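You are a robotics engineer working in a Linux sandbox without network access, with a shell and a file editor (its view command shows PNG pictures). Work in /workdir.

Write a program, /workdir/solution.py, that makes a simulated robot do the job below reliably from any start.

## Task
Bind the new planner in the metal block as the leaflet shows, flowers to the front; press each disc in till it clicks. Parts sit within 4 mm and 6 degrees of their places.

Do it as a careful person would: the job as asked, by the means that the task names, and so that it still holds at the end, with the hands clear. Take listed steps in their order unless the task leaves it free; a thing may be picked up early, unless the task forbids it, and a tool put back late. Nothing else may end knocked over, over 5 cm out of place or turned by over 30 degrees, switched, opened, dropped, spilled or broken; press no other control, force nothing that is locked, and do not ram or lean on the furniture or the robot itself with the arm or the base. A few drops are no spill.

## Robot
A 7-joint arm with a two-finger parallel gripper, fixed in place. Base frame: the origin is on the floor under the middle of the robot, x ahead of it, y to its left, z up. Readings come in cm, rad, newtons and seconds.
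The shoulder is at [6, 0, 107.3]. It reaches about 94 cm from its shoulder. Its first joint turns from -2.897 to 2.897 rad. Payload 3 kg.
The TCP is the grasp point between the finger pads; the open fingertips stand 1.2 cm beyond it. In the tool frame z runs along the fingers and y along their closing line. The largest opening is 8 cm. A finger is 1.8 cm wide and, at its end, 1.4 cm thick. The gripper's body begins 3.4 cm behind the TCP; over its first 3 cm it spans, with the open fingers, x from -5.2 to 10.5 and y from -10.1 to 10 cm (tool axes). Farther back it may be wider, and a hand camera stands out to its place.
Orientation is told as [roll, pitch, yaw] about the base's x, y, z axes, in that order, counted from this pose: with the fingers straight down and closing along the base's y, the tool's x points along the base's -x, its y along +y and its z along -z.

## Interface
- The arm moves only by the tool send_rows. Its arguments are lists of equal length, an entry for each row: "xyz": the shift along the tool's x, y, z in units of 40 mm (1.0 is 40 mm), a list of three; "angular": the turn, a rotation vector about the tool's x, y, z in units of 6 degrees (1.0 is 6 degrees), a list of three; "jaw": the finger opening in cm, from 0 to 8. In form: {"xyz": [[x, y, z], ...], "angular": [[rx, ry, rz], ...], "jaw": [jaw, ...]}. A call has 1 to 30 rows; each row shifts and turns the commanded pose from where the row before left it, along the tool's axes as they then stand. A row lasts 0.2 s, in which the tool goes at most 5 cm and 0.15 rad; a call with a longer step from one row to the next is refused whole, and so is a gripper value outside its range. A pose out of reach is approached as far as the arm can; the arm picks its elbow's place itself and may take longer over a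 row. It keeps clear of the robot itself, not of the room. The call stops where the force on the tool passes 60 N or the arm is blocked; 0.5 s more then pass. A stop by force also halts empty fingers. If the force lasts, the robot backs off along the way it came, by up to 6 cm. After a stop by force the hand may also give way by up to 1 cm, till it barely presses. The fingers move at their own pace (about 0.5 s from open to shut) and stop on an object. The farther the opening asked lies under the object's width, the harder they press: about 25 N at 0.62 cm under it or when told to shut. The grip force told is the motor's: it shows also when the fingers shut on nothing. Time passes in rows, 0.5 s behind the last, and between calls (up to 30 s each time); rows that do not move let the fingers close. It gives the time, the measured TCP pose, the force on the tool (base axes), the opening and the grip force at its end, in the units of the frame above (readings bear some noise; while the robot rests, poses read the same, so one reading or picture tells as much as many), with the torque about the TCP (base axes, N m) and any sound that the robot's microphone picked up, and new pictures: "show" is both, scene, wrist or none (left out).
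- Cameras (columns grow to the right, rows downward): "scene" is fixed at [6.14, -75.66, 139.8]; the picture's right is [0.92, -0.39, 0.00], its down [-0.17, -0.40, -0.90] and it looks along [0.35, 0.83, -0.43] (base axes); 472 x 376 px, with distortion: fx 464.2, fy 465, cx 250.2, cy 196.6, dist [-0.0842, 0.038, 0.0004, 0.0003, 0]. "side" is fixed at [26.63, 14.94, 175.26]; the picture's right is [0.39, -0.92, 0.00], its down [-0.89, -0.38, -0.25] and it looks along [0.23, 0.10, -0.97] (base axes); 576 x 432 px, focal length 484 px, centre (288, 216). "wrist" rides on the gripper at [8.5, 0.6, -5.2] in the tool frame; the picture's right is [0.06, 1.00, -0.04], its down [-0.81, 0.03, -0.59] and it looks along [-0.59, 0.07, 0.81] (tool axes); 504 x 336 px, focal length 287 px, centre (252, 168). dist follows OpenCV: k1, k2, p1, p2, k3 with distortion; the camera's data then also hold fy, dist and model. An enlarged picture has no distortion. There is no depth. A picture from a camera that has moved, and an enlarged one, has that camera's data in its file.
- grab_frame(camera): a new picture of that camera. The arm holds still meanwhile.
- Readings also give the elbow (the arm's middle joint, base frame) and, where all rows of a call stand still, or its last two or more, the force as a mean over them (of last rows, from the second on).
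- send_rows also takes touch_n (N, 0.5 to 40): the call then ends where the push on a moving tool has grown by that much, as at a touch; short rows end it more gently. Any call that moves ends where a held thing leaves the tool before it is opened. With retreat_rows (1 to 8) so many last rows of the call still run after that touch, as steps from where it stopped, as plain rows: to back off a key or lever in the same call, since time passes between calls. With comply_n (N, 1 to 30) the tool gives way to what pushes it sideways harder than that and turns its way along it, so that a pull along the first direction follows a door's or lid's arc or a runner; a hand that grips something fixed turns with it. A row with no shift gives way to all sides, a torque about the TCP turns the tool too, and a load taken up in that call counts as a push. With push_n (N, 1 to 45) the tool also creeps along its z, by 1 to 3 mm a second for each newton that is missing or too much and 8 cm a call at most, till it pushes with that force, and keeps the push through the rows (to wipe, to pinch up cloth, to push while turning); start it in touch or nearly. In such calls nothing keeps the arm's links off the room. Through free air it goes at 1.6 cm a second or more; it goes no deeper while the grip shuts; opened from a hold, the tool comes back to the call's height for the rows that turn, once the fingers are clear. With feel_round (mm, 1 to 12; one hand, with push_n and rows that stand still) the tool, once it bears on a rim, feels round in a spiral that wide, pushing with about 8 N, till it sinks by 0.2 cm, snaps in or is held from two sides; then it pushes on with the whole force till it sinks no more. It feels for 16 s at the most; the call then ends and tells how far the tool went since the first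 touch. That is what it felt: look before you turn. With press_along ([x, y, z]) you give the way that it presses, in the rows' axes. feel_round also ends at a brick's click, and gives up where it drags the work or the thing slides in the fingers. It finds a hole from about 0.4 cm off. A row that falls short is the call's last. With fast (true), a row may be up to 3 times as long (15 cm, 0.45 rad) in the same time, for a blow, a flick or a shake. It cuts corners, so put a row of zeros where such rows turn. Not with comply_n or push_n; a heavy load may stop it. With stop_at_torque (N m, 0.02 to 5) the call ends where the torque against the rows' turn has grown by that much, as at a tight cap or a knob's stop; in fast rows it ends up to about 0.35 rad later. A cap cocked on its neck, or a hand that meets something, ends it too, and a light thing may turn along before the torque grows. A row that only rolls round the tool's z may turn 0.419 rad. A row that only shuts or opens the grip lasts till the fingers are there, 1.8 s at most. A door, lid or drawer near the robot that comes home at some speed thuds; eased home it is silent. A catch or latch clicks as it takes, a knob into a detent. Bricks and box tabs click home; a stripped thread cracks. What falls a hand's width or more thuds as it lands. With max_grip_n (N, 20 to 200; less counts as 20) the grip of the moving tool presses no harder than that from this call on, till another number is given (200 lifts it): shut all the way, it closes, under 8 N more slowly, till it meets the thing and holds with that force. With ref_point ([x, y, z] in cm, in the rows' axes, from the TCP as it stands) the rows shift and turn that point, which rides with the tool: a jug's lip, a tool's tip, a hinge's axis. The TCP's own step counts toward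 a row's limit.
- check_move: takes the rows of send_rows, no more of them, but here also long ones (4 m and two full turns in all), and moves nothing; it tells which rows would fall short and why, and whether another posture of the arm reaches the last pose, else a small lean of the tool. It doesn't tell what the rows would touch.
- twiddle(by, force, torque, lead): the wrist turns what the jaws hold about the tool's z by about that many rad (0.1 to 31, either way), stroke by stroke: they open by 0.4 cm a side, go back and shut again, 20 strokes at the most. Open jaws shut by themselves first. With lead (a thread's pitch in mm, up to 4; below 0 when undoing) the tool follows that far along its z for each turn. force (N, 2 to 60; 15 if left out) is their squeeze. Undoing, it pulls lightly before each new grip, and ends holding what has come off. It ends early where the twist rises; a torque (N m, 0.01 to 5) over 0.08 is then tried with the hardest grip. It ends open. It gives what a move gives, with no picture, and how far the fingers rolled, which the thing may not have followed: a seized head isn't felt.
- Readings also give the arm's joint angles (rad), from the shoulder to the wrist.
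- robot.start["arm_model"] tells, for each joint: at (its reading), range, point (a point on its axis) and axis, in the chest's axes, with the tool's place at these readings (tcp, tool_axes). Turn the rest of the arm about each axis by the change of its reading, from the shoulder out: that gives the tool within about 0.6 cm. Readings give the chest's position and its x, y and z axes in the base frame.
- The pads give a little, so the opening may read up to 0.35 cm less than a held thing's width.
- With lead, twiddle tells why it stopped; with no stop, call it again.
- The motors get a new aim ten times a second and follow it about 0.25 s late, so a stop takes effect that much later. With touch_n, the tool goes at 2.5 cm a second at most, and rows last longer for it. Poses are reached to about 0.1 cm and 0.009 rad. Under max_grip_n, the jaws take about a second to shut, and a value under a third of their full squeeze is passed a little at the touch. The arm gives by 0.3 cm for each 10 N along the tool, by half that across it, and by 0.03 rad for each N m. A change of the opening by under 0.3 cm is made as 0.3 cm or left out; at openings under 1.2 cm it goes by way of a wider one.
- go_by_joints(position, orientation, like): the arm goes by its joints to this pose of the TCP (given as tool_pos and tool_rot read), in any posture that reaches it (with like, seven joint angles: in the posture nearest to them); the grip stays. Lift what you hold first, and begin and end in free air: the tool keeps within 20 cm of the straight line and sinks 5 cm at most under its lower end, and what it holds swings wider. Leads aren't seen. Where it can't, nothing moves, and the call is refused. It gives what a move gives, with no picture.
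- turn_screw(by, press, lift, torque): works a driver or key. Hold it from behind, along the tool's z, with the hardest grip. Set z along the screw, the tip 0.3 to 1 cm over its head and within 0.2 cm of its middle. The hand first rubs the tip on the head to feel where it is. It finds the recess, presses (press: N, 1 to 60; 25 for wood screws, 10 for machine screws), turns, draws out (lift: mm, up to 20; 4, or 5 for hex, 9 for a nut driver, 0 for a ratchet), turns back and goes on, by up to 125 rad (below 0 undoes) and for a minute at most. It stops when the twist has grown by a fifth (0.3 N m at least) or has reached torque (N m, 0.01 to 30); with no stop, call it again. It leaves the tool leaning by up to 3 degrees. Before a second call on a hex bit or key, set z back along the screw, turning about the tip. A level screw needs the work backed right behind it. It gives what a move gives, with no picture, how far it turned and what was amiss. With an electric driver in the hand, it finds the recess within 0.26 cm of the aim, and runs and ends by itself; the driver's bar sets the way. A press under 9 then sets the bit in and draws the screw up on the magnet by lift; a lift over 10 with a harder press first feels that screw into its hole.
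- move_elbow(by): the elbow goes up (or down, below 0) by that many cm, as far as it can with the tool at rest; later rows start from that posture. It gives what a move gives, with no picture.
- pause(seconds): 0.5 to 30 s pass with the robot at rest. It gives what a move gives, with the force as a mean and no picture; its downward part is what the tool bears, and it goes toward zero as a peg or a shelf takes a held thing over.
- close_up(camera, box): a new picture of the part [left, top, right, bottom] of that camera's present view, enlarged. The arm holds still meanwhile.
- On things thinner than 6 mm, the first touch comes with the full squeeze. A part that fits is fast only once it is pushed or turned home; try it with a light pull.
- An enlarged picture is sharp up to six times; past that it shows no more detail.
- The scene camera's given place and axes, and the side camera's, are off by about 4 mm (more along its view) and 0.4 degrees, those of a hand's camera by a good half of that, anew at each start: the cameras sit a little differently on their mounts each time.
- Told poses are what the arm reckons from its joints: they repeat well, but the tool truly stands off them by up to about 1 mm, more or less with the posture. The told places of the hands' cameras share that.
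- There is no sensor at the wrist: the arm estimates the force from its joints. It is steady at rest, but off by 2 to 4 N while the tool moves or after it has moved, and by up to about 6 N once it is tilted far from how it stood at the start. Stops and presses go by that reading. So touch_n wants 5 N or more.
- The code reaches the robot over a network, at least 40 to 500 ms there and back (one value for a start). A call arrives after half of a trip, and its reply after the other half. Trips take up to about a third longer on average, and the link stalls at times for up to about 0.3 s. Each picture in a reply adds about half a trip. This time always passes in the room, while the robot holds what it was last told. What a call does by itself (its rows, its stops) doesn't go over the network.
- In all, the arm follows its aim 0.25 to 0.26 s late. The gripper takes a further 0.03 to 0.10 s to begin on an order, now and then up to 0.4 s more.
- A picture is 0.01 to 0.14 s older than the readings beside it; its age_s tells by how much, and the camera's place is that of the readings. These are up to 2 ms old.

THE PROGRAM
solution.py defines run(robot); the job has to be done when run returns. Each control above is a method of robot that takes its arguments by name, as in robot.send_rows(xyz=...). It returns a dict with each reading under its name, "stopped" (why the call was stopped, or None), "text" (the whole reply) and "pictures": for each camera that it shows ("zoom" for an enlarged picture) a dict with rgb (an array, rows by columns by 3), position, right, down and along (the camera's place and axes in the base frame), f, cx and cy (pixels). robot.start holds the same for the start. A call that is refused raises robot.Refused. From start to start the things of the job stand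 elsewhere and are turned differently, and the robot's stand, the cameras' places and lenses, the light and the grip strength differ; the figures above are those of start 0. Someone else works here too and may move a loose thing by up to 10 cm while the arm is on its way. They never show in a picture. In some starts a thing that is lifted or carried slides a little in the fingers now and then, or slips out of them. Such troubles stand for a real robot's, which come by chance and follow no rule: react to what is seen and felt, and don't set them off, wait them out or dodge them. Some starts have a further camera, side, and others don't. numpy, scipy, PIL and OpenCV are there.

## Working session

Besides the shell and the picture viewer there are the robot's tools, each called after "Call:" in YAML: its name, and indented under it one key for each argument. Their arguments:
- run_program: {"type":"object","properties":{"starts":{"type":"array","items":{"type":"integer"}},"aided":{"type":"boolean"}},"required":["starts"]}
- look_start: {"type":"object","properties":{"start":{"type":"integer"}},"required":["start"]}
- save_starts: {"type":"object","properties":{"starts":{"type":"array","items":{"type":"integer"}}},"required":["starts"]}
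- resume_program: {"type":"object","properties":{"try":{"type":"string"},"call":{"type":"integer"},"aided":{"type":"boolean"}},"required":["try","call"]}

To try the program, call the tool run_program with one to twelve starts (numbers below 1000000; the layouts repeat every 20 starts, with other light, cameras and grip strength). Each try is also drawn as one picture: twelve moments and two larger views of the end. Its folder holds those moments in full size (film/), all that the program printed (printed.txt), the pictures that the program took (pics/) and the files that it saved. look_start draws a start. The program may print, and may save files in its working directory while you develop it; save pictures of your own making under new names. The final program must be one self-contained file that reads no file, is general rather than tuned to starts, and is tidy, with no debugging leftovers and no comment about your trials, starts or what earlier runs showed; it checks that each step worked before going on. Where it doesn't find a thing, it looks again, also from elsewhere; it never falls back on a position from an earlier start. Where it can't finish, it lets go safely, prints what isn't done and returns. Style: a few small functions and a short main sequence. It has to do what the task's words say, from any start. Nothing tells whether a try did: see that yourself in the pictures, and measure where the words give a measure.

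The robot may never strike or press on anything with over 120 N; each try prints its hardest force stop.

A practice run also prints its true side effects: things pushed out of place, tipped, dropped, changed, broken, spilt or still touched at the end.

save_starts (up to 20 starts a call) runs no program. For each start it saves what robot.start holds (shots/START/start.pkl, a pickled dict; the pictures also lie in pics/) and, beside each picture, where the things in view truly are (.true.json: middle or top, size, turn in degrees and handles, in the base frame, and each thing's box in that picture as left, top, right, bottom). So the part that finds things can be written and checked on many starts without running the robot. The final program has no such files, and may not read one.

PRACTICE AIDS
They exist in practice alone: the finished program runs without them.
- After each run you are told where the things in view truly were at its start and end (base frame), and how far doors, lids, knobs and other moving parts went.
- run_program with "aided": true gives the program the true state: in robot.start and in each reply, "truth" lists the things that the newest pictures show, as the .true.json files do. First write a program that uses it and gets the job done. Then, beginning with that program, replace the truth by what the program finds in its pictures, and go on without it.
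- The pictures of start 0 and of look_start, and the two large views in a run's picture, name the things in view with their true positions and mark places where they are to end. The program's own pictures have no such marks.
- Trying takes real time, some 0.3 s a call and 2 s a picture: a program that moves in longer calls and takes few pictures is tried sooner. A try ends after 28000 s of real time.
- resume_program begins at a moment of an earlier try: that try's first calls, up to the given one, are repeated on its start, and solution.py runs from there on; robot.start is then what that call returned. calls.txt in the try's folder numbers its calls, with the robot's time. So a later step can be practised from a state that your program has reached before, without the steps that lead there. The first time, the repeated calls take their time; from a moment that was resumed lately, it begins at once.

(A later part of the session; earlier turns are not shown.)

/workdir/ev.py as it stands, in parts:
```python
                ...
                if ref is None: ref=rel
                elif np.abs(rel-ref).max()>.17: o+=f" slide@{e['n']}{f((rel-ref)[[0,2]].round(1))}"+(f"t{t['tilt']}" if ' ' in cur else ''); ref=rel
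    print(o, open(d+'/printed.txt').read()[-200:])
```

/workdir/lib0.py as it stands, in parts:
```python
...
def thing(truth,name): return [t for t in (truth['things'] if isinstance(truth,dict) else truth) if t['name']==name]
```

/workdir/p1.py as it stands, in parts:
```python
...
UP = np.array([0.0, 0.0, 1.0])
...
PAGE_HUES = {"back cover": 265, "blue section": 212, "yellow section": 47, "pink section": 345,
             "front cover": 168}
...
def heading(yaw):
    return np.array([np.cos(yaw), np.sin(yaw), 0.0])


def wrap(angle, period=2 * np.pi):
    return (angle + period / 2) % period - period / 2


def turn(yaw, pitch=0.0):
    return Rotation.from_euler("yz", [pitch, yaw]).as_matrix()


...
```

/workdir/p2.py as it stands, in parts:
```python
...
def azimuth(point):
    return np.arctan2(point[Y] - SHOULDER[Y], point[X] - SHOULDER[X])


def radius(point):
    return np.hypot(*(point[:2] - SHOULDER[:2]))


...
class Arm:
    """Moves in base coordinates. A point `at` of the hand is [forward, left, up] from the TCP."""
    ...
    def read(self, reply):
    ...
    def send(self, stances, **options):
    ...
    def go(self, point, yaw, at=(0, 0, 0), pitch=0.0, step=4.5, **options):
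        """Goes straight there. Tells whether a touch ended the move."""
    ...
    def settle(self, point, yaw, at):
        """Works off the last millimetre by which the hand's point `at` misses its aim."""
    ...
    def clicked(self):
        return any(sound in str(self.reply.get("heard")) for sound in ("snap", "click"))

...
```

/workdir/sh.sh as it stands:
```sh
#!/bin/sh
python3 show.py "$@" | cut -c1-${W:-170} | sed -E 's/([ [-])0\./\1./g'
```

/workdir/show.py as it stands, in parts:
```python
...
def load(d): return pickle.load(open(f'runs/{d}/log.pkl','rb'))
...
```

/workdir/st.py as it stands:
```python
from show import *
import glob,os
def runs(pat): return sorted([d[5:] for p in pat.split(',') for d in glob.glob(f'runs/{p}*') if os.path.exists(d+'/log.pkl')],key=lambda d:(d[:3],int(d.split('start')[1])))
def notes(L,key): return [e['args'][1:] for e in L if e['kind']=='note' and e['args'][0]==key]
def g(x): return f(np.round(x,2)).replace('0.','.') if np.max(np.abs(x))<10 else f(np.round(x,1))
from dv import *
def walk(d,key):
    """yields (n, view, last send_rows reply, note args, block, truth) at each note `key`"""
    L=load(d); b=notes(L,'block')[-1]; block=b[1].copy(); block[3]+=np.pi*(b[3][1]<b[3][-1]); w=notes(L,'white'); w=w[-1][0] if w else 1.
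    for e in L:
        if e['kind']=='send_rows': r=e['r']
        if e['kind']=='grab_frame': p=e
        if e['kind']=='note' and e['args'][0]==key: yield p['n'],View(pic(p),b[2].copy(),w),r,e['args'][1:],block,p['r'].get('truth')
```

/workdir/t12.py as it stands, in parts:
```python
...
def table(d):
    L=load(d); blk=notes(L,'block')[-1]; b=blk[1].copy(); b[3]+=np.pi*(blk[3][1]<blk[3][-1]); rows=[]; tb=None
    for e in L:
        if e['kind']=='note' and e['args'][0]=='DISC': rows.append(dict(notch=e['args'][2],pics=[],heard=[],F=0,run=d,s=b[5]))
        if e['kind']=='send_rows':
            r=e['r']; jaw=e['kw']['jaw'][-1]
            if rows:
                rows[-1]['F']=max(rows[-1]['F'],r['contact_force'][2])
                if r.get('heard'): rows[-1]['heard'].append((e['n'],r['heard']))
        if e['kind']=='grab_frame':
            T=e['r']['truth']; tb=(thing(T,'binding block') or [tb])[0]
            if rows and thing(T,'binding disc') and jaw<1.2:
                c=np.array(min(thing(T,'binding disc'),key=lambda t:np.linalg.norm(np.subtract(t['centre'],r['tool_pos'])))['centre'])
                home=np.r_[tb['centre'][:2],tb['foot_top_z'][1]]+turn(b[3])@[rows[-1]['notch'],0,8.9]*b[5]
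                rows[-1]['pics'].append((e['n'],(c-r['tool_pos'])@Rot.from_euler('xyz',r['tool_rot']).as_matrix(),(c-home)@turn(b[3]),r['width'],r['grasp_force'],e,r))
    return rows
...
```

```bash
cd /workdir && cat > t18.py <<'E'
from t12 import *
for d in runs(sys.argv[1]):
    o=''
    for r in table(d):
        o+=' |'
        for p in r['pics'][-3:]:
            T=p[5]['r']['truth']; t=min(thing(T,'binding disc'),key=lambda t:np.linalg.norm(np.subtract(t['centre'],p[6]['tool_pos']))); tb=thing(T,'binding block')
            o+=f" {t['tilt']}"
            if abs(p[2][:2]).max()<1 and p[2][2]>1: o+=f"(y{wrap(t['yaw']-tb[0]['yaw']+90,360)-90:.0f})"
        o+='' if r['heard'] else ' FAIL'
    print(d,o)
E
python3 t18.py 015,016,017
```

```text
015_start107 
015_start114 
015_start119 
015_start120 
015_start122  | 3 4(y0) 4 | 4 3(y0) 3 | 3 3(y0) 3 | 3 4(y0) 3 | 4 4(y0) 3 | 3 3(y0) 3 | 4(y0) 3 3
015_start123 
015_start124 
015_start125  | 3 4(y0) 4 | 4 4(y0) 4 | 4 4(y0) 4 | 3 3(y0) 3 | 4 4(y0) 4 | 3 3(y0) 3 | 3(y0) 4 3
016_start120  | 3 3(y0) 10 | 3 3(y0) 3 | 4 3(y0) 3 | 4 4(y0) 4 | 4 5(y0) 5 | 3 4(y0) 4 | 4(y0) 4 3
016_start124  | 4 4(y0) 4 | 4 4(y0) 4 | 3 4(y-180) 3 | 4 4(y-1) 4 | 4 3(y0) 3 | 3 4(y-180) 4 | 4(y0) 4 4
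016_start127  | 0 0(y-179) 0 | 3 3(y1) 3 | 3 3(y1) 3 | 3 3(y1) 3 | 4 3(y0) 3 | 3 4(y-179) 4 | 4(y-180) 3 4
016_start128  | 0 0(y-180) 0 | 4 4(y0) 4 | 3 4(y-180) 3 | 4 4(y-180) 4 | 3 3(y0) 4 | 4 4(y-180) 4 | 4(y0) 4 4
016_start129  | 3(y-180) 4 4 FAIL
016_start130  | 4 3(y0) 3 | 4 4(y0) 4 | 4 4(y0) 4 | 3 3(y0) 4 | 3 4(y0) 4 | 4 4(y0) 4 | 4(y0) 3 4
016_start131  | 3 4(y0) 4 | 3 4(y0) 4 | 3 3(y0) 3 | 4 3(y0) 4 | 4 4(y0) 4 | 4 4(y0) 4 | 3(y0) 4 4
016_start132  | FAIL
016_start133  | 0(y0) 2 2 FAIL
016_start134  | 0 0(y0) 0 | 4 4(y0) 5 | 3 3(y0) 3 | 3 4(y0) 3 | 3 3(y-180) 3 | 4 4(y0) 3 | 4(y0) 4 4
016_start136  | 0 0(y-180) 1 | 0 0(y-180) 1 | 4 4(y0) 3 | 3 3(y0) 4 | 3 3(y0) 3 | 4 3(y0) 3 | 4(y0) 13 3 FAIL
016_start139  | 0 0(y-180) 0 | 4 4(y-181) 4 | 3 4(y0) 4 | 4 4(y0) 4 | 4 3(y0) 3 | 4 4(y0) 4 | 4(y-180) 4 4
017_start129  | 3 4(y-181) 3 | 3 4(y-180) 3 | 3 3(y-180) 3 | 3 3(y-181) 3 | 4 4(y-181) 4 | 4 4(y-180) 3 | 4 4(y-181) 4
017_start132  | 0 0(y-180) 0 | 0 0(y-180) 0 | 4 4(y0) 4 | 3 4(y0) 3 | 4 4(y0) 4 | 3 3(y-180) 4 | 3 3(y0) 3
017_start133  | 0 0(y1) 1 | 0 0(y0) 2 | 0 0(y-180) 0 | 0 0(y1) 0 | 0 1(y0) 1 | 1 0(y1) 1 | 0 0(y0) 1
017_start136  | 0(y-180) 7 7 FAIL
017_start143  | 1(y0) 6 6 FAIL
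017_start146  | 0 0(y0) 0 | 4 3(y0) 3 | 3 3(y0) 3 | 3 3(y0) 3 | 4 4(y1) 4 | 3 4(y0) 4 | 4 4(y0) 4
017_start157  | 4(y0) 3 3 FAIL
017_start158  | 4 4(y0) 4 | 4 4(y0) 4 | 4 4(y0) 4 | 3 3(y0) 3 | 4 3(y0) 3 | 4 4(y0) 4 | 4 4(y0) 4
```

```bash
cd /workdir && python3 - <<'E'
from t12 import *
L=load('017_start157')
for e in L:
    if 267<=e.get('n',0)<=272 or e.get('n',0) in (283,284,340,341,342):
        T=e['r'].get('truth'); print(e['n'],e['kind'],T and len(T), T and [t['centre'] for t in thing(T,'binding disc') if t['centre'][2]>80], e['r'].get('moment'))
print([e for e in L if e.get('n')==270][0]['r']['text'])
print(notes(L,'block'), notes(L,'white'))
E
W=130 ./sh.sh 017_start157 331 342 full; cat lib0.py | head -60; cat runs/017_start157/printed.txt | tail -20
```

```text
267 send_rows 16 [[11.7, 51.4, 91.9]] [0.08, 0.07, 0.01]
268 send_rows 16 [[11.7, 51.3, 91.9]] [0.07, 0.09, 0.0]
269 grab_frame 16 [[11.7, 51.3, 91.9]] None
270 send_rows 16 [[11.6, 51.4, 88.9]] [0.1, -0.05, -0.02]
271 send_rows 16 [[11.7, 51.3, 88.8]] [0.03, -0.02, -0.03]
272 send_rows 16 [[11.6, 51.4, 88.8]] [0.07, -0.02, -0.02]
283 send_rows 16 [[11.6, 51.4, 88.8]] [0.27, 0.06, 0.04]
284 send_rows 16 [[11.7, 50.9, 88.8]] [0.37, -0.06, -0.07]
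340 send_rows 16 [[11.6, 51.0, 88.8]] [0.24, 0.07, -0.18]
341 send_rows 16 [[11.6, 51.0, 88.8]] [0.09, -0.05, -0.13]
342 grab_frame 16 [[11.6, 51.0, 88.8]] None
t: 382.7
tool_pos: [11.56, 51.34, 90.76]
tool_rot: [-0.003, 0.005, 2.239]
contact_force: [0.8, -0.2, -0.2]
moment: [0.1, -0.05, -0.02]
width: 0.36
grasp_force: 52.4
joint angles: [1.295, 0.162, 0.168, 2.335, -0.056, 0.649, -0.735]
elbow: [8.31, 12.99, 137.22]
joints allow a turn about the tool's z of: [2.793, -2.967]
chest position: [-0.01, 0.0, 107.29]
chest axes: [[1.0, 0.0, 0.0], [0.0, 1.0, 0.0], [0.0, 0.0, 1.0]]
stopped in row 24: the force on the tool changed by as much as was asked; the commanded pose now lies on the row's line, as far along as the tool got
[(np.float64(0.9875), array([17.739, 56.046, 79.982,  0.666,  0.   ,  1.014]), array([-0.061,  0.129, -0.33 ,  0.006,  0.   , -0.002]), {-1: np.float32(0.35796157), 1: np.float32(0.8778462)})] [(array([1.047, 1.007, 0.946], dtype=float32),)]
331   > 440.0 [11.68, 51.3, 92.19] [-.01, .0, 2.238] F [2.6, -2.9, 25.6] w .0 []
332   > 440.8 [11.68, 51.35, 92.19] [-.012, .0, 2.239] F [2.5, -3.2, 27.5] w .0 []
333   > 441.6 [11.69, 51.22, 92.16] [-.012, -.001, 2.237] F [3.9, -3.9, 30.5] w .0 []
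334   > 442.4 [11.66, 51.34, 92.17] [-.014, -.002, 2.239] F [3.9, -4.7, 35.5] w .0 []
335   > 443.3 [11.71, 51.29, 92.14] [-.016, -.004, 2.239] F [3.9, -5.9, 39.4] w .0 []
336   > 444.1 [11.7, 51.29, 92.14] [-.017, -.003, 2.237] F [4.6, -6.1, 43.5] w .0 []
337   > 444.9 [11.69, 51.31, 92.13] [-.017, -.005, 2.237] F [4.8, -6.6, 47.9] w .0 []
337 press False [.036 .057 -.305] [4.8 -6.6 47.9]
338   > 445.8 [11.61, 51.07, 92.16] [-.011, .002, 2.238] F [4.6, -.9, 19.8] w .0 []
339   > 446.6 [11.49, 51.04, 92.2] [-.005, .005, 2.239] F [1.7, -3.0, 8.3] w .0 []
340   > 447.4 [11.65, 51.2, 92.22] [-.005, .005, 2.239] F [1.0, -2.7, 3.1] w .0 []
341   > 448.3 [11.75, 51.08, 95.84] [.003, .0, 2.239] F [-.8, -.2, -.5] w .0 []
342    grab_frame
import numpy as np, cv2, pickle
from scipy.spatial.transform import Rotation as Rot
DOWN=np.diag([-1.,1,-1])
def rz(a): return Rot.from_euler('z',a).as_matrix()
def toolR(yaw,pitch=0.): return Rot.from_euler('xyz',[0,pitch,yaw]).as_matrix()@DOWN
def wrap(a): return (a+np.pi)%(2*np.pi)-np.pi
class Arm:
    def __init__(s,robot):
        s.robot=robot; s.jaw=8.; s.log=[]; s.truth=robot.start.get('truth'); s.take(robot.start)
    def take(s,r):
        if r.get('truth'): s.truth=r['truth']
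        if 'tool_pos' in r:
            s.r=r; s.p=np.array(r['tool_pos']); s.rot=np.array(r['tool_rot']); s.R=Rot.from_euler('xyz',r['tool_rot']).as_matrix()@DOWN; s.q=np.array(r['joint angles'])
        return r
    def rows(s,poses,jaw):
        p,R=s.p,s.R; X=[];A=[]
        for p1,R1 in poses:
            X.append((R.T@(p1-p)/4).tolist()); A.append((Rot.from_matrix(R.T@R1).as_rotvec()/np.radians(6)).tolist()); p,R=p1,R1
        return dict(xyz=X,angular=A,jaw=[float(jaw)]*len(X))
    def yaw_now(s):
        y=s.q[0]+s.q[2]-s.q[6]; return y+wrap(s.rot[2]-y)
    def unwrap(s,p,yaw):
        az=np.arctan2(p[1],p[0]-6); return az+0.785+wrap(yaw-az-0.785)
    def go(s,p,yaw,pitch=0.,jaw=None,step=4.,**kw):
        if jaw is not None: s.jaw=jaw
        p=np.array(p,float); e1=np.array([0,pitch,s.unwrap(p,yaw)])
        while True:
            e0=np.array([s.rot[0],s.rot[1],s.yaw_now()])
            n=int(max(1,np.ceil(np.linalg.norm(p-s.p)/step),np.ceil(np.linalg.norm(e1-e0)/0.135)))
            poses=[(s.p+(p-s.p)*k/n,Rot.from_euler('xyz',e0+(e1-e0)*k/n).as_matrix()@DOWN) for k in range(1,min(n,30)+1)]
            r=s.take(s.robot.send_rows(**s.rows(poses,s.jaw),**kw))
            if n<=30 or r['stopped']: return r
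    def say(s,tag=''):
        r=s.r
        extra=[l for l in r['text'].split('\n') if l.split(':')[0] not in ('t','tool_pos','tool_rot','contact_force','moment','width','grasp_force','joint angles','elbow',"joints allow a turn about the tool's z of",'chest position','chest axes')]
        print(tag,'t',r['t'],r['tool_pos'],r['tool_rot'],'F',r['contact_force'],'M',r['moment'],'w',r['width'],r['grasp_force'],'stop',r['stopped'],extra)
    def snap(s,tag,cam='wrist',box=None):
        r=s.take(s.robot.grab_frame(camera=cam) if box is None else s.robot.close_up(camera=cam,box=[float(b) for b in box]))
        pic=list(r['pictures'].values())[0]
        s.log.append(dict(tag=tag,pic=pic,p=s.p,R=s.R,q=s.q,truth=r.get('truth')))
        return pic
    def save(s): pickle.dump(s.log,open('log.pkl','wb'))
def project(pic,P):
    d=np.asarray(P)-pic['position']; z=d@pic['along']
    return np.stack([pic['cx']+pic['f']*(d@pic['right'])/z,pic['cy']+pic['f']*(d@pic['down'])/z],-1)
def thing(truth,name): return [t for t in (truth['things'] if isinstance(truth,dict) else truth) if t['name']==name]
Not finished: a disc did not click in
```

```bash
cd /workdir && cat > t19.py <<'E'
# live truth during calls lo..hi: block, pages, nearest disc in the estimated block frame (changes only)
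from t12 import *
d=sys.argv[1]; lo,hi=int(sys.argv[2]),int(sys.argv[3])
L=load(d); blk=notes(L,'block')[-1]; b=blk[1].copy(); b[3]+=np.pi*(blk[3][1]<blk[3][-1]); last={}
for e in L:
    if e['kind']=='send_rows' and lo<=e['n']<=hi:
        T=e['r']['truth']; o=''
        for n,k in zip(['binding block',*PAGE_HUES,'binding disc'],['BL','ba','bl','ye','pi','fr','D']):
            t=thing(T,n)
            if t:
                t=min(t,key=lambda t:np.linalg.norm(np.subtract(t['centre'],e['r']['tool_pos'])))
                cur=(tuple(t['centre']),t['tilt'],t['yaw'])
                if last.get(n)!=cur: o+=f" {k}{g((np.array(cur[0])-b[:3])@turn(b[3]))}t{cur[1]}y{wrap(cur[2]-np.degrees(b[3]),180):.0f}"
                last[n]=cur
        if o or e['r'].get('heard'): print(e['n'],np.round(e['r']['contact_force']@turn(b[3])).astype(int),o,e['r'].get('heard') or '')
E
python3 t19.py 017_start157 268 304; echo; python3 t19.py 017_start143 243 280; echo;  python3 t19.py 017_start136 242 262
```

```text
268 [ 1  0 -1]  BL[.08 . -2.68]t0y-0 ba[-.04 1.63 1.72]t1y-0 bl[.06 .79 2.02]t0y-0 ye[.02 -.07 2.02]t0y-0 pi[.1 -.78 2.02]t0y-0 fr[.13 -1.56 1.72]t0y-0 D[-7.7 0. 11.9]t4y-0 
270 [ 1 -1  0]  bl[-.02 .85 2.02]t0y-0 ye[.08 . 2.02]t0y-0 pi[.04 -.85 2.02]t0y-0 fr[. -1.71 1.72]t2y-0 D[-7.7 .14 8.92]t3y-0 
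271 [ 0 -1  5]  ye[.02 -.07 2.02]t1y-0 D[-7.68 . 8.82]t3y-0 
272 [-1 -1  8]  ye[.08 . 2.02]t0y-0 D[-7.7 .14 8.82]t3y-0 
273 [-2 -1 12]  ba[.02 1.71 1.72]t1y-0 fr[.06 -1.64 1.72]t2y-0 D[-7.62 .08 8.82]t3y-0 
274 [-1 -1 16]  bl[.06 .79 2.02]t0y-0 ye[.02 -.07 2.02]t0y-0 D[-7.62 .08 8.82]t4y-0 
275 [ 0  0 20]  ye[.1 -.14 2.02]t1y-0 
278 [ 0  1 31]  D[-7.7 .14 8.82]t4y-0 
280 [-1  2 38]  ye[.1 -.14 2.02]t2y-0 D[-7.62 .08 8.82]t4y-0 
283 [-1  3 49]  D[-7.7 .14 8.82]t5y-0 
284 [ 0  2 21]  BL[-.17 -.31 -2.68]t0y1 ba[-.21 1.25 1.72]t0y1 bl[-.19 .47 2.02]t0y1 ye[-.15 -.45 2.02]t2y1 pi[-.13 -1.23 2.02]t0y1 fr[-.1 -2.01 1.72]t1y1 D[-7.93 -.31 8.82]t4y-0 
285 [ 1  0 10]  pi[-.21 -1.17 2.02]t0y1 D[-7.87 -.23 8.82]t3y-0 
286 [-1 -1  4]  bl[-.13 .55 2.02]t1y1 ye[-.09 -.37 2.02]t1y1 pi[-.14 -1.09 2.02]t0y1 D[-7.8 -.15 8.82]t3y-0 
287 [0 0 1]  ba[-.13 1.19 1.72]t0y1 bl[-.19 .47 2.02]t0y1 ye[-.17 -.31 2.02]t0y1 D[-7.88 -.09 9.22]t4y-0 
288 [-1  0  2]  ba[-.07 1.27 1.72]t1y1 bl[-.05 .49 2.02]t0y1 ye[-.1 -.23 2.02]t0y1 pi[-.07 -1.15 2.02]t0y1 D[-7.78 .2 8.92]t4y-0 
289 [-2 -1  7]  D[-7.78 .2 8.82]t4y-0 
290 [-4 -1  8]  BL[-.09 -.37 -2.68]t0y1 ye[-.03 -.29 2.02]t0y1 D[-7.7 .14 8.82]t4y-0 
291 [-3 -1 14]  BL[-.03 -.29 -2.68]t0y1 ba[-.01 1.35 1.72]t2y1 bl[.01 .57 2.02]t1y1 pi[.08 -1.14 2.02]t0y1 fr[.04 -1.99 1.72]t1y1 D[-7.65 .36 8.82]t4y-0 
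292 [-3 -1 16]  ba[-.01 1.35 1.72]t1y1 bl[.01 .57 2.02]t0y1 D[-7.64 .22 8.82]t4y-0 
293 [-3 -1 20]  ba[-.01 1.35 1.72]t2y1 bl[.01 .57 2.02]t1y1 D[-7.65 .36 8.82]t4y-0 
295 [-2  0 28]  ba[-.01 1.35 1.72]t1y1 bl[.01 .57 2.02]t0y1 D[-7.64 .22 8.82]t4y-0 
296 [-2 -1 32]  bl[.01 .57 2.02]t1y1 D[-7.71 .28 8.82]t4y-0 
297 [-1  0 36]  D[-7.64 .22 8.82]t4y-0 
298 [-2  0 40]  D[-7.71 .28 8.82]t5y-0 
299 [-3  0 44]  bl[.01 .57 2.02]t0y1 D[-7.64 .22 8.82]t5y-0 
300 [-2  0 48]  bl[.01 .57 2.02]t1y1 D[-7.71 .28 8.82]t5y-0 
301 [ 2  0 20]  ba[.01 1.21 1.72]t0y1 bl[-.11 .41 2.02]t2y1 pi[.01 -1.21 2.02]t0y1 D[-7.74 -.08 8.82]t4y-0 
302 [ 2 -1  9]  BL[-.09 -.37 -2.68]t0y1 ba[-.13 1.19 1.72]t0y1 bl[-.19 .47 2.02]t1y1 ye[-.1 -.23 2.02]t0y1 pi[-.07 -1.15 2.02]t0y1 fr[-.1 -2.01 1.72]t1y1 D[-7.82 -.01 8.82]t4y-0 
303 [-1 -1  3]  D[-7.84 .13 8.82]t4y-0 
304 [0 0 0]  bl[-.2 .61 2.02]t0y1 ye[-.17 -.31 2.02]t0y1 pi[-.14 -1.09 2.02]t0y1 D[-7.92 .19 9.32]t4y-0 

243 [ 1 -3 -1]  BL[-.07 .03 -2.43]t0y0 ba[-.05 1.54 1.77]t0y0 bl[-.07 .84 2.17]t0y0 ye[-.07 .03 2.17]t0y0 pi[-.07 -.77 2.17]t0y0 fr[.03 -1.57 1.77]t1y0 D[-7.4 -0.1 11.8]t1y0 
245 [ 2 -3 -1]  D[-7.5 -.19 8.67]t1y0 
246 [ 1 -4  2]  ye[-.08 .13 2.17]t2y0 D[-7.42 .02 8.67]t1y0 
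249 [ 2 -4 11]  D[-7.41 -.08 8.67]t1y0 
251 [ 2 -5 16]  D[-7.51 -.1 8.67]t1y0 
252 [ 2 -6 17]  ye[-.08 .13 2.07]t2y0 
253 [ 2 -7 20]  D[-7.51 -.1 8.67]t2y0 
254 [ 1 -8 23]  bl[-.07 .84 2.17]t1y0 D[-7.41 -.08 8.67]t2y0 
259 [ 2 -8 34]  D[-7.41 -.08 8.57]t2y0 
260 [ 3 -9 37]  ye[-.08 .13 2.07]t3y0 
261 [ 3 -9 40]  D[-7.51 -.1 8.57]t3y0 
262 [  2 -10  42]  ye[-.09 .23 2.07]t3y0 
263 [  1 -10  45]  D[-7.41 -.08 8.57]t3y0 
265 [  1 -14  28]  BL[-.07 .03 -2.43]t0y-1 bl[-.08 .94 2.17]t1y-1 ye[-.09 .23 2.07]t3y-1 pi[-.07 -.77 2.17]t0y-1 fr[-.07 -1.58 1.77]t1y-1 D[-7.43 .12 8.67]t3y0 
266 [  1 -12  18]  BL[-.08 .13 -2.43]t0y-1 ba[-.07 1.64 1.77]t0y-1 pi[-.08 -.68 2.17]t0y-1 fr[-.08 -1.48 1.77]t1y-1 D[-7.46 .31 8.67]t2y0 
267 [ 2 -6 13]  bl[-.08 .94 2.17]t0y-1 ye[-.09 .23 2.17]t2y-1 D[-7.45 .21 8.67]t1y0 
269 [ 2 -3  5]  bl[-.07 .84 2.17]t0y-1 D[-7.43 .12 8.67]t1y0 
270 [ 1 -3 -1]  bl[-.08 .94 2.17]t0y-1 D[-7.45 .21 8.87]t0y0 
271 [ 1 -2  4]  ba[-.05 1.54 1.77]t0y-1 bl[.03 .85 2.17]t0y-1 ye[.02 .14 2.17]t1y-1 pi[.02 -.66 2.17]t0y-1 fr[.02 -1.47 1.77]t1y-1 D[-7.42 .02 8.67]t0y0 
272 [ 1 -3  8]  bl[.02 .95 2.17]t0y-1 ye[.01 .24 2.17]t2y-1 D[-7.43 .12 8.67]t1y0 
276 [ 1 -6 18]  ye[.01 .24 2.07]t2y-1 
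278 [ 2 -6 23]  D[-7.53 .1 8.67]t1y0 
279 [ 0 -6 25]  ba[-.07 1.64 1.77]t0y-1 bl[-.08 .94 2.17]t1y-1 D[-7.53 .1 8.67]t2y0 
280 [ 1 -8 28]  D[-7.43 .12 8.67]t2y0 

242 [ 1 -1  0]  BL[-. . -2.36]t0y0 ba[.1 1.5 1.74]t0y0 bl[-. .8 2.14]t0y0 ye[.1 . 2.14]t0y0 pi[-. -.7 2.14]t0y0 fr[-. -1.5 1.74]t0y0 D[-7.3 -0.2 11.7]t0y0 
244 [0 1 2]  ba[.09 1.6 1.74]t1y0 D[-7.3 -.2 8.64]t0y0 
245 [1 1 4]  ye[.1 .1 2.14]t1y0 D[-7.3 -.1 8.64]t0y0 
246 [1 1 9]  D[-7.3 -.1 8.54]t0y0 
247 [ 0  0 12]  ye[.1 .1 2.04]t1y0 D[-7.3 -.2 8.54]t0y0 
250 [ 1 -1 22]  ye[.1 .2 2.04]t2y0 
252 [-1 -2 32]  pi[-. -.7 2.04]t0y0 D[-7.3 -.2 8.54]t1y0 
253 [ 0 -2 36]  pi[-. -.8 2.04]t0y0 
254 [-1 -3 40]  bl[-. .9 2.14]t1y0 
257 [ 2 -4 18]  BL[-.2 .2 -2.36]t0y-1 ba[-.11 1.8 1.74]t1y-1 bl[-.2 1.1 2.14]t1y-1 ye[-.1 .4 2.14]t3y-1 pi[-.2 -.6 2.14]t0y-1 fr[-.2 -1.2 1.74]t1y-1 D[-7.6 .1 8.54]t1y0 
258 [ 0 -1  6]  bl[-.2 1. 2.14]t0y-1 ye[-.2 .4 2.14]t2y-1 
259 [-1  0  4]  ye[-.1 .4 2.14]t2y-1 D[-7.5 . 8.54]t0y0 
260 [ 0  0 -1]  ye[-.1 .3 2.14]t2y-1 pi[-.2 -.5 2.14]t0y-1 fr[-.2 -1.2 1.74]t0y-1 D[-7.5 . 9.04]t1y0 
261 [0 0 0]  bl[-.1 1. 2.14]t0y-1 ye[-.1 .3 2.14]t1y-1 pi[-.1 -.6 2.14]t0y-1 fr[-.1 -1.3 1.74]t0y-1 D[-7.4 . 8.54]t1y0 
262 [-3  0  5]  pi[-.1 -.5 2.14]t0y-1 
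```

```bash
cd /workdir
cat > t20.py <<'E'
# measured minus commanded pose
from t12 import *
DOWN=np.diag([-1.,1,-1])
def trace(d):
    L=load(d); p=R=None
    for e in L:
        if e['kind']=='go_by_joints': p=None
        if e['kind']!='send_rows': continue
        r=e['r']; mp=np.array(r['tool_pos']); mR=Rot.from_euler('xyz',r['tool_rot']).as_matrix()@DOWN
        if p is None or r['stopped']: p,R=mp.copy(),mR.copy(); yield e,None,None,p; continue
        for x,a in zip(e['kw']['xyz'],e['kw']['angular']):
            p=p+R@np.array(x)*4; R=R@Rot.from_rotvec(np.array(a)*6,degrees=True).as_matrix()
        A=turn(np.arctan2(mp[1],mp[0]-6))
        yield e,(mp-p)@A,Rot.from_matrix(mR@R.T).as_rotvec()@A,p
if __name__=='__main__':
  for e,dp,dr,p in trace(sys.argv[1]):
    if int(sys.argv[2])<=e['n']<=int(sys.argv[3]): print(e['n'],g(e['r']['tool_pos'][2]),*(('reset',) if dp is None else (g(dp),np.round(dr*1000).astype(int))),round(e['r']['contact_force'][2]),np.round(np.array(e['r']['joint angles'])*1000).astype(int))
E
python3 t20.py 017_start157 1 62
```

```text
1 124.3 reset -1 [ 201  154 -328 1393   45 1955  -37]
3 124.1 [-.14 .1 -.22] [-9  2  0] 1 [ 522  140    9 1410   -9 1944    7]
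5 124.3 [-.1 .21 -.47] [-8  8  3] -1 [ 838  150  333 1398  -40 1953   33]
7 124.3 [-.07 .07 -.62] [1 5 2] -1 [1157  171  660 1403  -77 1946   68]
9 107.4 [-.24 .16 -.51] [-5 10 -1] 0 [ 845   33  389 2023  -16 1094 1691]
10 105. [-.16 .09 -.46] [-6  8  4] -1 [ 730   91  337 2065  639 1122 1185]
12 107.1 [-.27 .11 -.63] [-6  6 -3] 0 [ 836   33  393 2030  -14 1079 1684]
13 107.3 [-.27 .09 -.67] [-7  6 -7] -2 [1054  112  394 1932  -51 1107 1920]
14 92.1 [-.33 .05 -.61] [-9  8 -1] 1 [1075  323  370 2082 -166  768 1990]
16 107.3 [-.21 .15 -.62] [ 1  9 -1] -1 [1035  115  412 1930  -42 1107 1904]
17 107.4 [-.26 .08 -.55] [-2  6  4] -2 [ 939   77  436 1977  -38 1093  759]
18 92. [-.37 .03 -.56] [-5  9 -3] 0 [1011  293  365 2126 -155  749  853]
20 107.3 [-.22 .12 -.54] [-1  6 -3] -1 [ 969   77  407 1976  -30 1093  766]
21 107.2 [-.19 .06 -.64] [-6  8  2] -1 [ 955  288  567 1737 -173 1168 -632]
22 105. [-.28 .09 -.65] [-3  4  1] -1 [1278  658  456 1211 -555 1862 -490]
24 107.3 [-.23 .09 -.61] [-1  9  0] -1 [ 937  291  588 1733 -171 1175 -625]
25 107.3 [-.18 .15 -.56] [-7  6  2] 0 [ 768   -5  546 2070   -2 1073 -883]
26 92. [-.29 -.02 -.54] [-3  7  2] -1 [ 789  239  524 2224 -175  719 -766]
28 107.4 [-.25 .03 -.45] [0 8 2] -1 [ 742   -7  567 2068    9 1080 -895]
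29 107.2 [-.26 .01 -.55] [-6  4 -2] 0 [  747    89   637  1976   -66  1093 -2354]
30 92. [-.26 .05 -.56] [-4  6  0] 0 [  859   318   522  2121  -225   759 -2248]
32 104. [-.26 .03 -.51] [-3  7 -2] -1 [  798   124   586  2021   -79  1019 -2347]
33 106.8 [-.21 .02 -.71] [-3 11 -1] -1 [1306  440  414 1508 -185 1236  489]
35 104. [-.14 .15 -.63] [-5 11 -3] 0 [1297  438  414 1587 -190 1157  489]
36 99.1 [-.25 .1 -.62] [2 6 4] -1 [1321  469  370 1665 -183 1037  476]
38 103.9 [-.27 .14 -.67] [ 0  6 -5] -2 [1321  426  380 1599 -171 1148  478]
39 103.9 [-.26 .13 -.75] [-5 10  2] -1 [ 1213   695   588  1246  -379  1311 -1051]
40 95. [-.36 .08 -.82] [-1  7 -1] -2 [ 1203   761   560  1374  -415  1122 -1014]
42 90.1 [-.36 .03 -.69] [2 3 2] 0 [ 1211   822   538  1398  -445  1040 -1004]
43 87.4 [-.35 .1 -.72] [-4 10 -2] 0 [1229  862  518 1393 -464 1014 -986]
44 87.4 [-.39 .1 -.74] [-2  9 -4] 0 [1227  862  518 1393 -464 1014 -986]
45 87.4 [-.36 .04 -.75] [-2  9  2] 0 [1227  864  520 1389 -466 1018 -995]
46 87.5 [-.35 .03 -.73] [-2  8 -2] 0 [1229  864  518 1389 -464 1016 -988]
47 87.5 [-.34 .03 -.73] [-2  8 -2] 0 [1229  864  518 1389 -464 1016 -988]
48 87.5 [-.34 .03 -.73] [-2  8 -2] 0 [1229  864  518 1389 -464 1016 -988]
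49 87.5 [-.33 .02 -.73] [-3  5  0] 0 [1229  862  518 1391 -466 1012 -986]
51 91. [-.4 .03 -.76] [ 1  7 -2] -2 [ 1211   812   543  1389  -438  1063 -1002]
52 103.9 [-.29 .03 -.77] [-4  9 -2] -1 [ 1211   691   590  1251  -380  1309 -1042]
53 103.9 [-.22 -.01 -.61] [-4 12  2] -1 [1058   35  391 2115  -14  998  784]
55 103.9 [-.26 .03 -.55] [-1  6 -1] 0 [ 986   44  337 2105  -12  991  667]
56 94.9 [-.32 .04 -.6] [-4  5  2] -1 [ 990  182  335 2189  -87  784  710]
57 94.1 [-.36 .04 -.57] [ 0  9 -2] -1 [1098  278  295 2073 -105  808  792]
58 94.1 [-.4 .06 -.52] [ 0  9 -5] -1 [1098  278  297 2073 -105  810  792]
59 94.1 [-.33 -.02 -.5] [0 9 2] -1 [1096  279  297 2070 -106  810  784]
60 94. [-.31 .06 -.62] [0 9 6] -1 [1098  281  297 2072 -108  808  785]
61 94. [-.36 .07 -.63] [0 9 1] -1 [1098  278  297 2075 -105  808  794]
```

```bash
cd /workdir && cat > t21.py <<'E'
from t20 import *
for d in runs('009,010,011,012,013,014,015,016,017'):
    seg=[]
    for e,dp,dr,p in trace(d):
        F=np.array(e['r']['contact_force']); mp=np.array(e['r']['tool_pos']); A=turn(np.arctan2(mp[1],mp[0]-6))
        if dp is not None and F[2]>3 and (not seg or F[2]>seg[-1][2]-3): seg.append(np.r_[F@A,dp,dr*100,np.hypot(mp[0]-6,mp[1]),e['r']['joint angles'][2]])
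        else:
            if len(seg)>=4 and seg[-1][2]>13:
                S=np.array(seg); k=np.polyfit(S[:,2],S[:,:9],1)[0]*20
                print(d,e['n'],'r',round(S[0,9]),'j3',g(S[0,10]),'Fmax',round(S[-1,2]),'per 20N: F',g(k[:2]),'dp',g(k[3:6]),'dr',g(k[6:9]))
            seg=[]
E
python3 t21.py | sort -k4 -n | awk '{k=$1; if (c[k]++<3) print}'
```

```text
016_start120 250 r 43 j3 .27 Fmax 20 per 20N: F [1.26 -.17] dp [.22 .03 .95] dr [.5 -.99 .06]
016_start120 398 r 45 j3 .34 Fmax 22 per 20N: F [-.85 -.08] dp [.3 -.02 .89] dr [-.42 -1.01 -.18]
016_start136 245 r 45 j3 .06 Fmax 13 per 20N: F [-2.75 -.68] dp [.13 -.11 .83] dr [.51 -.2 .]
017_start136 257 r 45 j3 .06 Fmax 49 per 20N: F [.38 -1.84] dp [.3 -.06 .94] dr [-.29 -1.06 -.15]
017_start136 274 r 45 j3 .07 Fmax 49 per 20N: F [.18 .92] dp [.27 .02 .93] dr [-.15 -1.17 .09]
017_start136 290 r 45 j3 .08 Fmax 50 per 20N: F [-.7 .21] dp [.21 . .96] dr [-.15 -1.06 -.]
016_start136 404 r 47 j3 -.02 Fmax 21 per 20N: F [-.68 -.57] dp [.33 .01 1.02] dr [-.2 -1.04 -.17]
016_start120 286 r 48 j3 .16 Fmax 20 per 20N: F [-2.57 .31] dp [.21 -.04 .99] dr [-.1 -.88 .12]
016_start136 281 r 49 j3 .01 Fmax 20 per 20N: F [.63 .62] dp [.27 .05 1.04] dr [.02 -1.07 .01]
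012_start16 400 r 51 j3 .26 Fmax 15 per 20N: F [-6.03 -.51] dp [.16 .08 1.06] dr [.22 -.37 .26]
017_start157 284 r 52 j3 .17 Fmax 49 per 20N: F [1.19 1.48] dp [.35 .03 1.06] dr [.02 -1.34 .11]
017_start157 301 r 52 j3 .18 Fmax 48 per 20N: F [.47 -.06] dp [.3 .01 1.03] dr [.03 -1.32 .03]
017_start157 318 r 52 j3 .19 Fmax 47 per 20N: F [-.32 -.78] dp [.29 -.03 1.] dr [-.14 -1.25 -.02]
012_start16 297 r 53 j3 .61 Fmax 14 per 20N: F [-.23 -.44] dp [.32 -.27 .95] dr [-.03 -.29 -.]
016_start134 312 r 53 j3 .39 Fmax 19 per 20N: F [-1.25 -.11] dp [.21 .02 .93] dr [.19 -.6 .21]
015_start122 380 r 54 j3 .09 Fmax 14 per 20N: F [-.71 -.83] dp [.11 .03 .98] dr [-.14 -.83 -.]
012_start16 439 r 55 j3 .18 Fmax 15 per 20N: F [-3.47 -2.34] dp [.18 -.03 1.12] dr [-.3 -.68 .]
012_start12 231 r 57 j3 .58 Fmax 15 per 20N: F [-7. .25] dp [.2 -.12 .84] dr [-.11 -.86 -.]
015_start122 414 r 58 j3 .02 Fmax 18 per 20N: F [-.28 -1.01] dp [.23 .01 1.04] dr [-.36 -1.02 -.28]
016_start134 278 r 58 j3 .37 Fmax 18 per 20N: F [-.14 -1.83] dp [.28 -.01 1.03] dr [-.2 -.97 -.11]
010_start1 212 r 59 j3 .39 Fmax 20 per 20N: F [.18 -.47] dp [.41 .01 1.2] dr [.1 -1.14 -.12]
010_start1 239 r 60 j3 .45 Fmax 22 per 20N: F [-3.87 -1.51] dp [.19 .03 1.05] dr [-.16 -.54 -.]
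010_start1 337 r 60 j3 .46 Fmax 21 per 20N: F [-.44 -1.1] dp [.29 -.06 1.04] dr [-.27 -.97 -.14]
012_start12 268 r 61 j3 .56 Fmax 23 per 20N: F [-1.23 -1.54] dp [.29 -.01 1.22] dr [-.3 -1.17 .16]
015_start122 454 r 62 j3 -.05 Fmax 23 per 20N: F [-.29 .17] dp [.24 -.06 1.09] dr [.02 -1.21 -.08]
017_start132 273 r 62 j3 .48 Fmax 16 per 20N: F [-3.49 1.63] dp [.14 -.07 1.] dr [.04 -.46 -.15]
009_start2 299 r 64 j3 .08 Fmax 22 per 20N: F [-3.48 2.17] dp [.25 .1 1.16] dr [.29 -.98 .14]
012_start12 426 r 64 j3 .5 Fmax 25 per 20N: F [-1.66 .5] dp [.19 .01 1.15] dr [-.07 -.99 -.]
012_start10 449 r 70 j3 .68 Fmax 16 per 20N: F [.18 -.65] dp [.21 .04 1.04] dr [1.02 -.72 -.]
016_start133 277 r 71 j3 .02 Fmax 50 per 20N: F [2.55 .1] dp [.42 .02 1.39] dr [.07 -1.93 .03]
016_start133 309 r 71 j3 .02 Fmax 50 per 20N: F [-.46 -.53] dp [.25 .02 1.34] dr [.12 -1.35 .05]
017_start133 344 r 71 j3 .19 Fmax 14 per 20N: F [-.46 -1.8] dp [.19 -.01 1.41] dr [.04 -1.43 -.17]
017_start133 460 r 71 j3 .31 Fmax 16 per 20N: F [.38 -1.01] dp [.35 .13 1.4] dr [-.03 -.7 .45]
017_start143 289 r 80 j3 .01 Fmax 49 per 20N: F [3.28 .77] dp [.4 .03 1.5] dr [.09 -1.97 .08]
016_start129 276 r 81 j3 .35 Fmax 49 per 20N: F [-1.59 -1.77] dp [.26 -.08 1.44] dr [-.53 -1.45 -.19]
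016_start129 309 r 81 j3 .34 Fmax 45 per 20N: F [-.73 1.01] dp [.23 .05 1.5] dr [-.26 -1.6 .04]
017_start143 265 r 81 j3 . Fmax 48 per 20N: F [3.23 1.09] dp [.38 .1 1.59] dr [.11 -2.05 .08]
017_start143 313 r 81 j3 .01 Fmax 48 per 20N: F [-2.13 -.28] dp [.19 .01 1.47] dr [-.02 -1.25 .03]
```

```bash
cd /workdir && cat > e7.py <<'E'

def note(*a): pass
def state(arm,tag):
    T=arm.reply['truth']; A=turn(arm.attitude[Z]); o=''
    b=[t for t in T if t['name']=='binding block'][0]
    for n in ('yellow section','binding disc'):
        t=min([t for t in T if t['name']==n],key=lambda t:np.linalg.norm(t['centre']-arm.tcp))
        o+=f" {n[:3]} {np.round(np.subtract(t['centre'],b['centre'])@A,2)} t{t['tilt']}"
    print(tag,b['centre'],o,np.round((t['centre']-arm.tcp)@A,2),arm.reply['contact_force'],arm.reply.get('heard'),arm.reply['stopped'])
def poke(arm,force):
    stroke=-force*((0.01+0.0008*radius(arm.tcp))*UP+0.016*heading(azimuth(arm.tcp)))
    arm.send([(arm.tcp+k*stroke,arm.axes) for k in (.33,.67,1,1,1,.67,.33,0)])
def run(robot):
    arm=Arm.__new__(Arm); arm.robot=robot; arm.jaw=0.; arm.holding=True; arm.read(robot.start)
    state(arm,'touch')
    poke(arm,26); state(arm,'poke')
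E
cat p1.py p2.py e7.py > solution.py; python3 t19.py 016_start129 250 256;  python3 t19.py 016_start133 248 256
```

```text
251 [-1 -1  0]  BL[-.02 -.09 -2.42]t0y1 ba[-.1 1.49 1.88]t0y1 bl[-.13 .71 2.28]t0y1 ye[-.09 -.15 2.28]t0y1 pi[-.12 -.93 2.28]t0y1 fr[-.07 -1.65 1.88]t0y1 D[-7.74 .26 8.98]t3y1 
252 [1 0 3]  ye[-.09 -.15 2.28]t1y1 D[-7.76 .12 8.98]t3y1 
253 [ 1 -1  5]  D[-7.82 .2 8.98]t3y1 
255 [ 2  1 10]  ye[-.03 -.23 2.28]t1y1 D[-7.76 .12 8.98]t3y1 
256 [ 1  0 10]  D[-7.82 .2 8.98]t3y1 
248 [ 1 -1 -1]  BL[.03 -. -2.27]t0y-1 ba[-.08 1.48 1.73]t1y-1 bl[-.07 .75 2.13]t0y0 ye[-.07 .02 2.13]t0y-1 pi[.03 -.73 2.13]t0y-1 fr[-.06 -1.43 1.73]t0y-1 D[-7.1 -0.1 11.2]t0y0 
249 [ 1 -1 -1]  D[-7.2 -0.1 11.2]t0y-1 
250 [ 0 -1 -1]  D[-7.1 -0.1 11.2]t0y0 
251 [ 0 -2  0]  D[-7.1 0. 11.3]t0y-1 
253 [ 1 -2  1]  ba[.02 1.45 1.73]t1y-1 D[-7.08 -.2 8.33]t1y0 
254 [ 1 -3  3]  ye[-.07 .02 2.13]t1y-1 D[-7.06 -.1 8.33]t1y0 
255 [ 0 -3  5]  ye[-.04 .12 2.13]t1y-1 D[-7.03 -. 8.33]t1y0 
256 [ 1 -2  8]  ye[-.07 .02 2.13]t1y-1 D[-7.06 -.1 8.33]t1y0 
```

Call:
resume_program:
  try: "017_start157"
  call: 270
  aided: true

```text
start 157: the program ran to its end; ended at 385 s after 1 calls; force stops 0; side effects: bind disc0 is still touched; picture: runs/018_start157/film.png
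truly, at the start (base frame, cm): binding block middle [17.8, 56.1, 77.3], turned 38.0 degrees; front cover middle [2.2, 69.1, 81.7], turned -18.0 degrees; pink section middle [1.0, 65.3, 81.3], turned 162.0 degrees; yellow section middle [4.7, 76.9, 81.3], turned -18.0 degrees; blue section middle [5.9, 80.8, 81.3], turned -18.0 degrees; back cover middle [3.4, 72.9, 81.7], turned -18.0 degrees; binding disc middle [31.3, 47.1, 77.5], turned -34.0 degrees; binding disc middle [39.2, 41.8, 77.5], turned -34.0 degrees; binding disc middle [33.9, 45.3, 77.5], turned -34.0 degrees; binding disc middle [44.4, 38.3, 77.5], turned -34.0 degrees; binding disc middle [36.5, 43.6, 77.5], turned -35.0 degrees; binding disc middle [47.0, 36.6, 77.5], turned -34.0 degrees; binding disc middle [41.8, 40.1, 77.5], turned -34.0 degrees; disc rack middle [39.2, 42.0, 75.7], turned -34.0 degrees
truly, at the end (base frame, cm): binding block middle [17.8, 56.1, 77.3], turned 38.0 degrees; front cover middle [18.8, 54.7, 81.7], turned 38.0 degrees; pink section middle [18.3, 55.4, 82.0], turned 38.0 degrees; yellow section middle [17.8, 56.0, 82.0], turned -142.0 degrees; blue section middle [17.2, 56.7, 82.0], turned -142.0 degrees; back cover middle [16.7, 57.3, 81.7], turned -142.0 degrees; binding disc middle [11.6, 51.3, 88.8], turned 38.0 degrees; binding disc middle [39.2, 41.8, 77.5], turned -34.0 degrees; binding disc middle [33.9, 45.3, 77.5], turned -34.0 degrees; binding disc middle [44.4, 38.3, 77.5], turned -34.0 degrees; binding disc middle [36.5, 43.6, 77.5], turned -35.0 degrees; binding disc middle [47.0, 36.6, 77.5], turned -34.0 degrees; binding disc middle [41.8, 40.1, 77.5], turned -34.0 degrees; page rack middle [3.3, 72.4, 76.5], turned -18.0 degrees; disc rack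 middle [39.2, 42.0, 75.7], turned -34.0 degrees; leaflet middle [35.8, 87.1, 87.4], turned -27.0 degrees
touch [17.8, 56.1, 77.3]  yel [0.  0.  4.7] t0 bin [ 0.15  7.78 11.6 ] t3 [ 0.03 -0.05 -1.86] [0.8, -0.2, -0.2] None stopped in row 24: the force on the tool changed by as much as was asked; the commanded pose now lies on the row's line, as far along as the tool got
poke [17.8, 56.1, 77.3]  yel [-0.08  0.06  4.7 ] t1 bin [ 0.07  7.84 11.5 ] t3 [ 0.02 -0.08 -1.97] [0.2, 0.4, 0.0] None None
```

Call:
resume_program:
  try: "017_start143"
  call: 245
  aided: true

```text
start 143: the program ran to its end; ended at 403 s after 1 calls; force stops 0; side effects: bind disc0 is still touched; picture: runs/019_start143/film.png
truly, at the start (base frame, cm): binding block middle [30.1, 75.0, 76.0], turned 173.0 degrees; front cover middle [-0.9, 67.6, 80.2], turned 0.0 degrees; pink section middle [-0.9, 71.6, 79.9], turned 0.0 degrees; yellow section middle [-0.8, 75.5, 79.9], turned 0.0 degrees; blue section middle [-1.0, 59.9, 79.9], turned 180.0 degrees; back cover middle [-0.9, 63.7, 80.2], turned 0.0 degrees; binding disc middle [35.4, 52.8, 76.2], turned 176.0 degrees; binding disc middle [41.4, 52.4, 76.2], turned 176.0 degrees; binding disc middle [38.4, 52.6, 76.2], turned 176.0 degrees; binding disc middle [50.4, 51.8, 76.2], turned 176.0 degrees; binding disc middle [47.4, 52.0, 76.2], turned -2.0 degrees; binding disc middle [44.4, 52.2, 76.2], turned -4.0 degrees; binding disc middle [53.4, 51.6, 76.2], turned -4.0 degrees; disc rack middle [44.4, 52.2, 74.5], turned -4.0 degrees
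truly, at the end (base frame, cm): binding block middle [30.1, 75.0, 76.0], turned 173.0 degrees; front cover middle [30.2, 76.6, 80.2], turned 173.0 degrees; pink section middle [30.2, 75.8, 80.6], turned -7.0 degrees; yellow section middle [30.1, 74.9, 80.6], turned -7.0 degrees; blue section middle [30.0, 74.2, 80.6], turned 173.0 degrees; back cover middle [29.9, 73.5, 80.2], turned -7.0 degrees; binding disc middle [37.4, 74.2, 87.1], turned 173.0 degrees; binding disc middle [41.4, 52.3, 76.2], turned 176.0 degrees; binding disc middle [38.4, 52.5, 76.2], turned 176.0 degrees; binding disc middle [50.4, 51.9, 76.2], turned 176.0 degrees; binding disc middle [47.4, 52.1, 76.2], turned -2.0 degrees; binding disc middle [44.4, 52.1, 76.2], turned -4.0 degrees; binding disc middle [53.4, 51.7, 76.2], turned -4.0 degrees; leaflet middle [33.5, 99.8, 87.8], turned 5.0 degrees; disc rack middle [44.4, 52.2, 74.5], turned -4.0 degrees; page rack middle [-0.9, 67.2, 75.3], turned 0.0 degrees
touch [30.1, 75.0, 76.0]  yel [0.  0.  4.6] t0 bin [ 0.22 -7.43 11.1 ] t1 [-0.02 -0.1  -1.63] [-1.5, 3.0, -0.8] None stopped in row 25: the force on the tool changed by as much as was asked; the commanded pose now lies on the row's line, as far along as the tool got
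poke [30.1, 75.0, 76.0]  yel [-0.1  -0.01  4.6 ] t2 bin [ 0.1  -7.34 11.1 ] t1 [-0.01 -0.01 -1.61] [-1.5, 3.8, -0.5] None None
```

Call:
resume_program:
  try: "017_start136"
  call: 244
  aided: true

```text
start 136: the program ran to its end; ended at 390 s after 1 calls; force stops 0; side effects: bind disc2 is still touched; picture: runs/020_start136/film.png
truly, at the start (base frame, cm): binding block middle [33.9, 42.4, 76.5], turned 90.0 degrees; front cover middle [8.3, 62.7, 80.6], turned -56.0 degrees; pink section middle [14.7, 67.2, 80.3], turned 124.0 degrees; yellow section middle [11.6, 65.0, 80.3], turned -56.0 degrees; blue section middle [2.0, 58.4, 80.3], turned -56.0 degrees; back cover middle [5.1, 60.5, 80.6], turned -56.0 degrees; binding disc middle [54.1, 27.0, 76.7], turned -42.0 degrees; binding disc middle [56.4, 25.0, 76.7], turned -42.0 degrees; binding disc middle [47.5, 33.0, 76.7], turned 140.0 degrees; binding disc middle [45.3, 35.0, 76.7], turned -42.0 degrees; binding disc middle [58.6, 23.0, 76.7], turned -42.0 degrees; binding disc middle [49.7, 31.0, 76.7], turned -42.0 degrees; binding disc middle [51.9, 29.0, 76.7], turned 138.0 degrees; disc rack middle [51.9, 29.0, 74.9], turned -42.0 degrees
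truly, at the end (base frame, cm): binding block middle [33.9, 42.4, 76.5], turned 90.0 degrees; front cover middle [35.4, 42.4, 80.6], turned 90.0 degrees; pink section middle [34.6, 42.4, 81.0], turned 90.0 degrees; yellow section middle [33.8, 42.4, 81.0], turned -90.0 degrees; blue section middle [33.1, 42.4, 81.0], turned -90.0 degrees; back cover middle [32.3, 42.5, 80.6], turned -90.0 degrees; binding disc middle [54.2, 27.1, 76.7], turned -42.0 degrees; binding disc middle [56.4, 25.1, 76.7], turned -42.0 degrees; binding disc middle [34.0, 35.0, 87.4], turned -90.0 degrees; binding disc middle [45.4, 35.1, 76.7], turned -42.0 degrees; binding disc middle [58.7, 23.1, 76.7], turned -42.0 degrees; binding disc middle [49.8, 31.1, 76.7], turned -42.0 degrees; binding disc middle [51.8, 28.9, 76.7], turned 138.0 degrees; disc rack middle [51.9, 29.0, 74.9], turned -42.0 degrees; leaflet middle [50.2, 62.3, 87.3], turned -55.0 degrees; page rack middle [8.3, 62.7, 75.7], turned -56.0 degrees
touch [33.9, 42.4, 76.5]  yel [ 0.  -0.1  4.5] t0 bin [-0.2  7.3 11. ] t0 [-0.12 -0.01 -1.58] [-1.0, 0.0, 1.6] None stopped in row 24: the force on the tool changed by as much as was asked; the commanded pose now lies on the row's line, as far along as the tool got
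poke [33.9, 42.4, 76.5]  yel [ 0.1 -0.   4.5] t1 bin [-0.09  7.4  10.9 ] t0 [-0.09  0.04 -1.67] [-1.1, 1.0, -0.1] None None
```

```bash
cd /workdir && python3 - <<'E'
s=open('e7.py').read()
s=s[:s.index("    state(arm,'touch')")]+'''    yaw=arm.attitude[Z]; at=-1.8*UP; c=arm.tcp+arm.axes@at; T=arm.reply['truth']
    b=np.array([t for t in T if t['name']=='binding block'][0]['centre']); off=lambda: (arm.tcp+arm.axes@at-b)@heading(yaw)
    print('first',off()); home=c-off()*heading(yaw); sg=-np.sign(off())
    for k in (.35,.25,.2,.15,.1,.05,0,0,-.05,-.1):
        aim=home+sg*k*heading(yaw)
        arm.go(arm.tcp+1.8*UP,yaw,step=.6); arm.go(aim+1.8*UP,yaw,at); arm.go(aim+.3*UP,yaw,at,step=.3); arm.settle(aim+.3*UP,yaw,at)
        arm.go(aim-.6*UP,yaw,at,step=.15,touch_n=8); arm.reply['stopped']=None; state(arm,f'{sg*k} touch {off():.2f}')
        if arm.clicked(): break
        poke(arm,26); state(arm,'   poke')
        if arm.clicked(): break
'''
s=s.replace("print(tag,b['centre'],o,np.round((t['centre']-arm.tcp)@A,2),arm.reply['contact_force'],arm.reply.get('heard'),arm.reply['stopped'])","print(tag,o,arm.reply.get('heard') or '')")
open('e7.py','w').write(s)
E
cat p1.py p2.py e7.py > solution.py
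```

```text
(no output)
```

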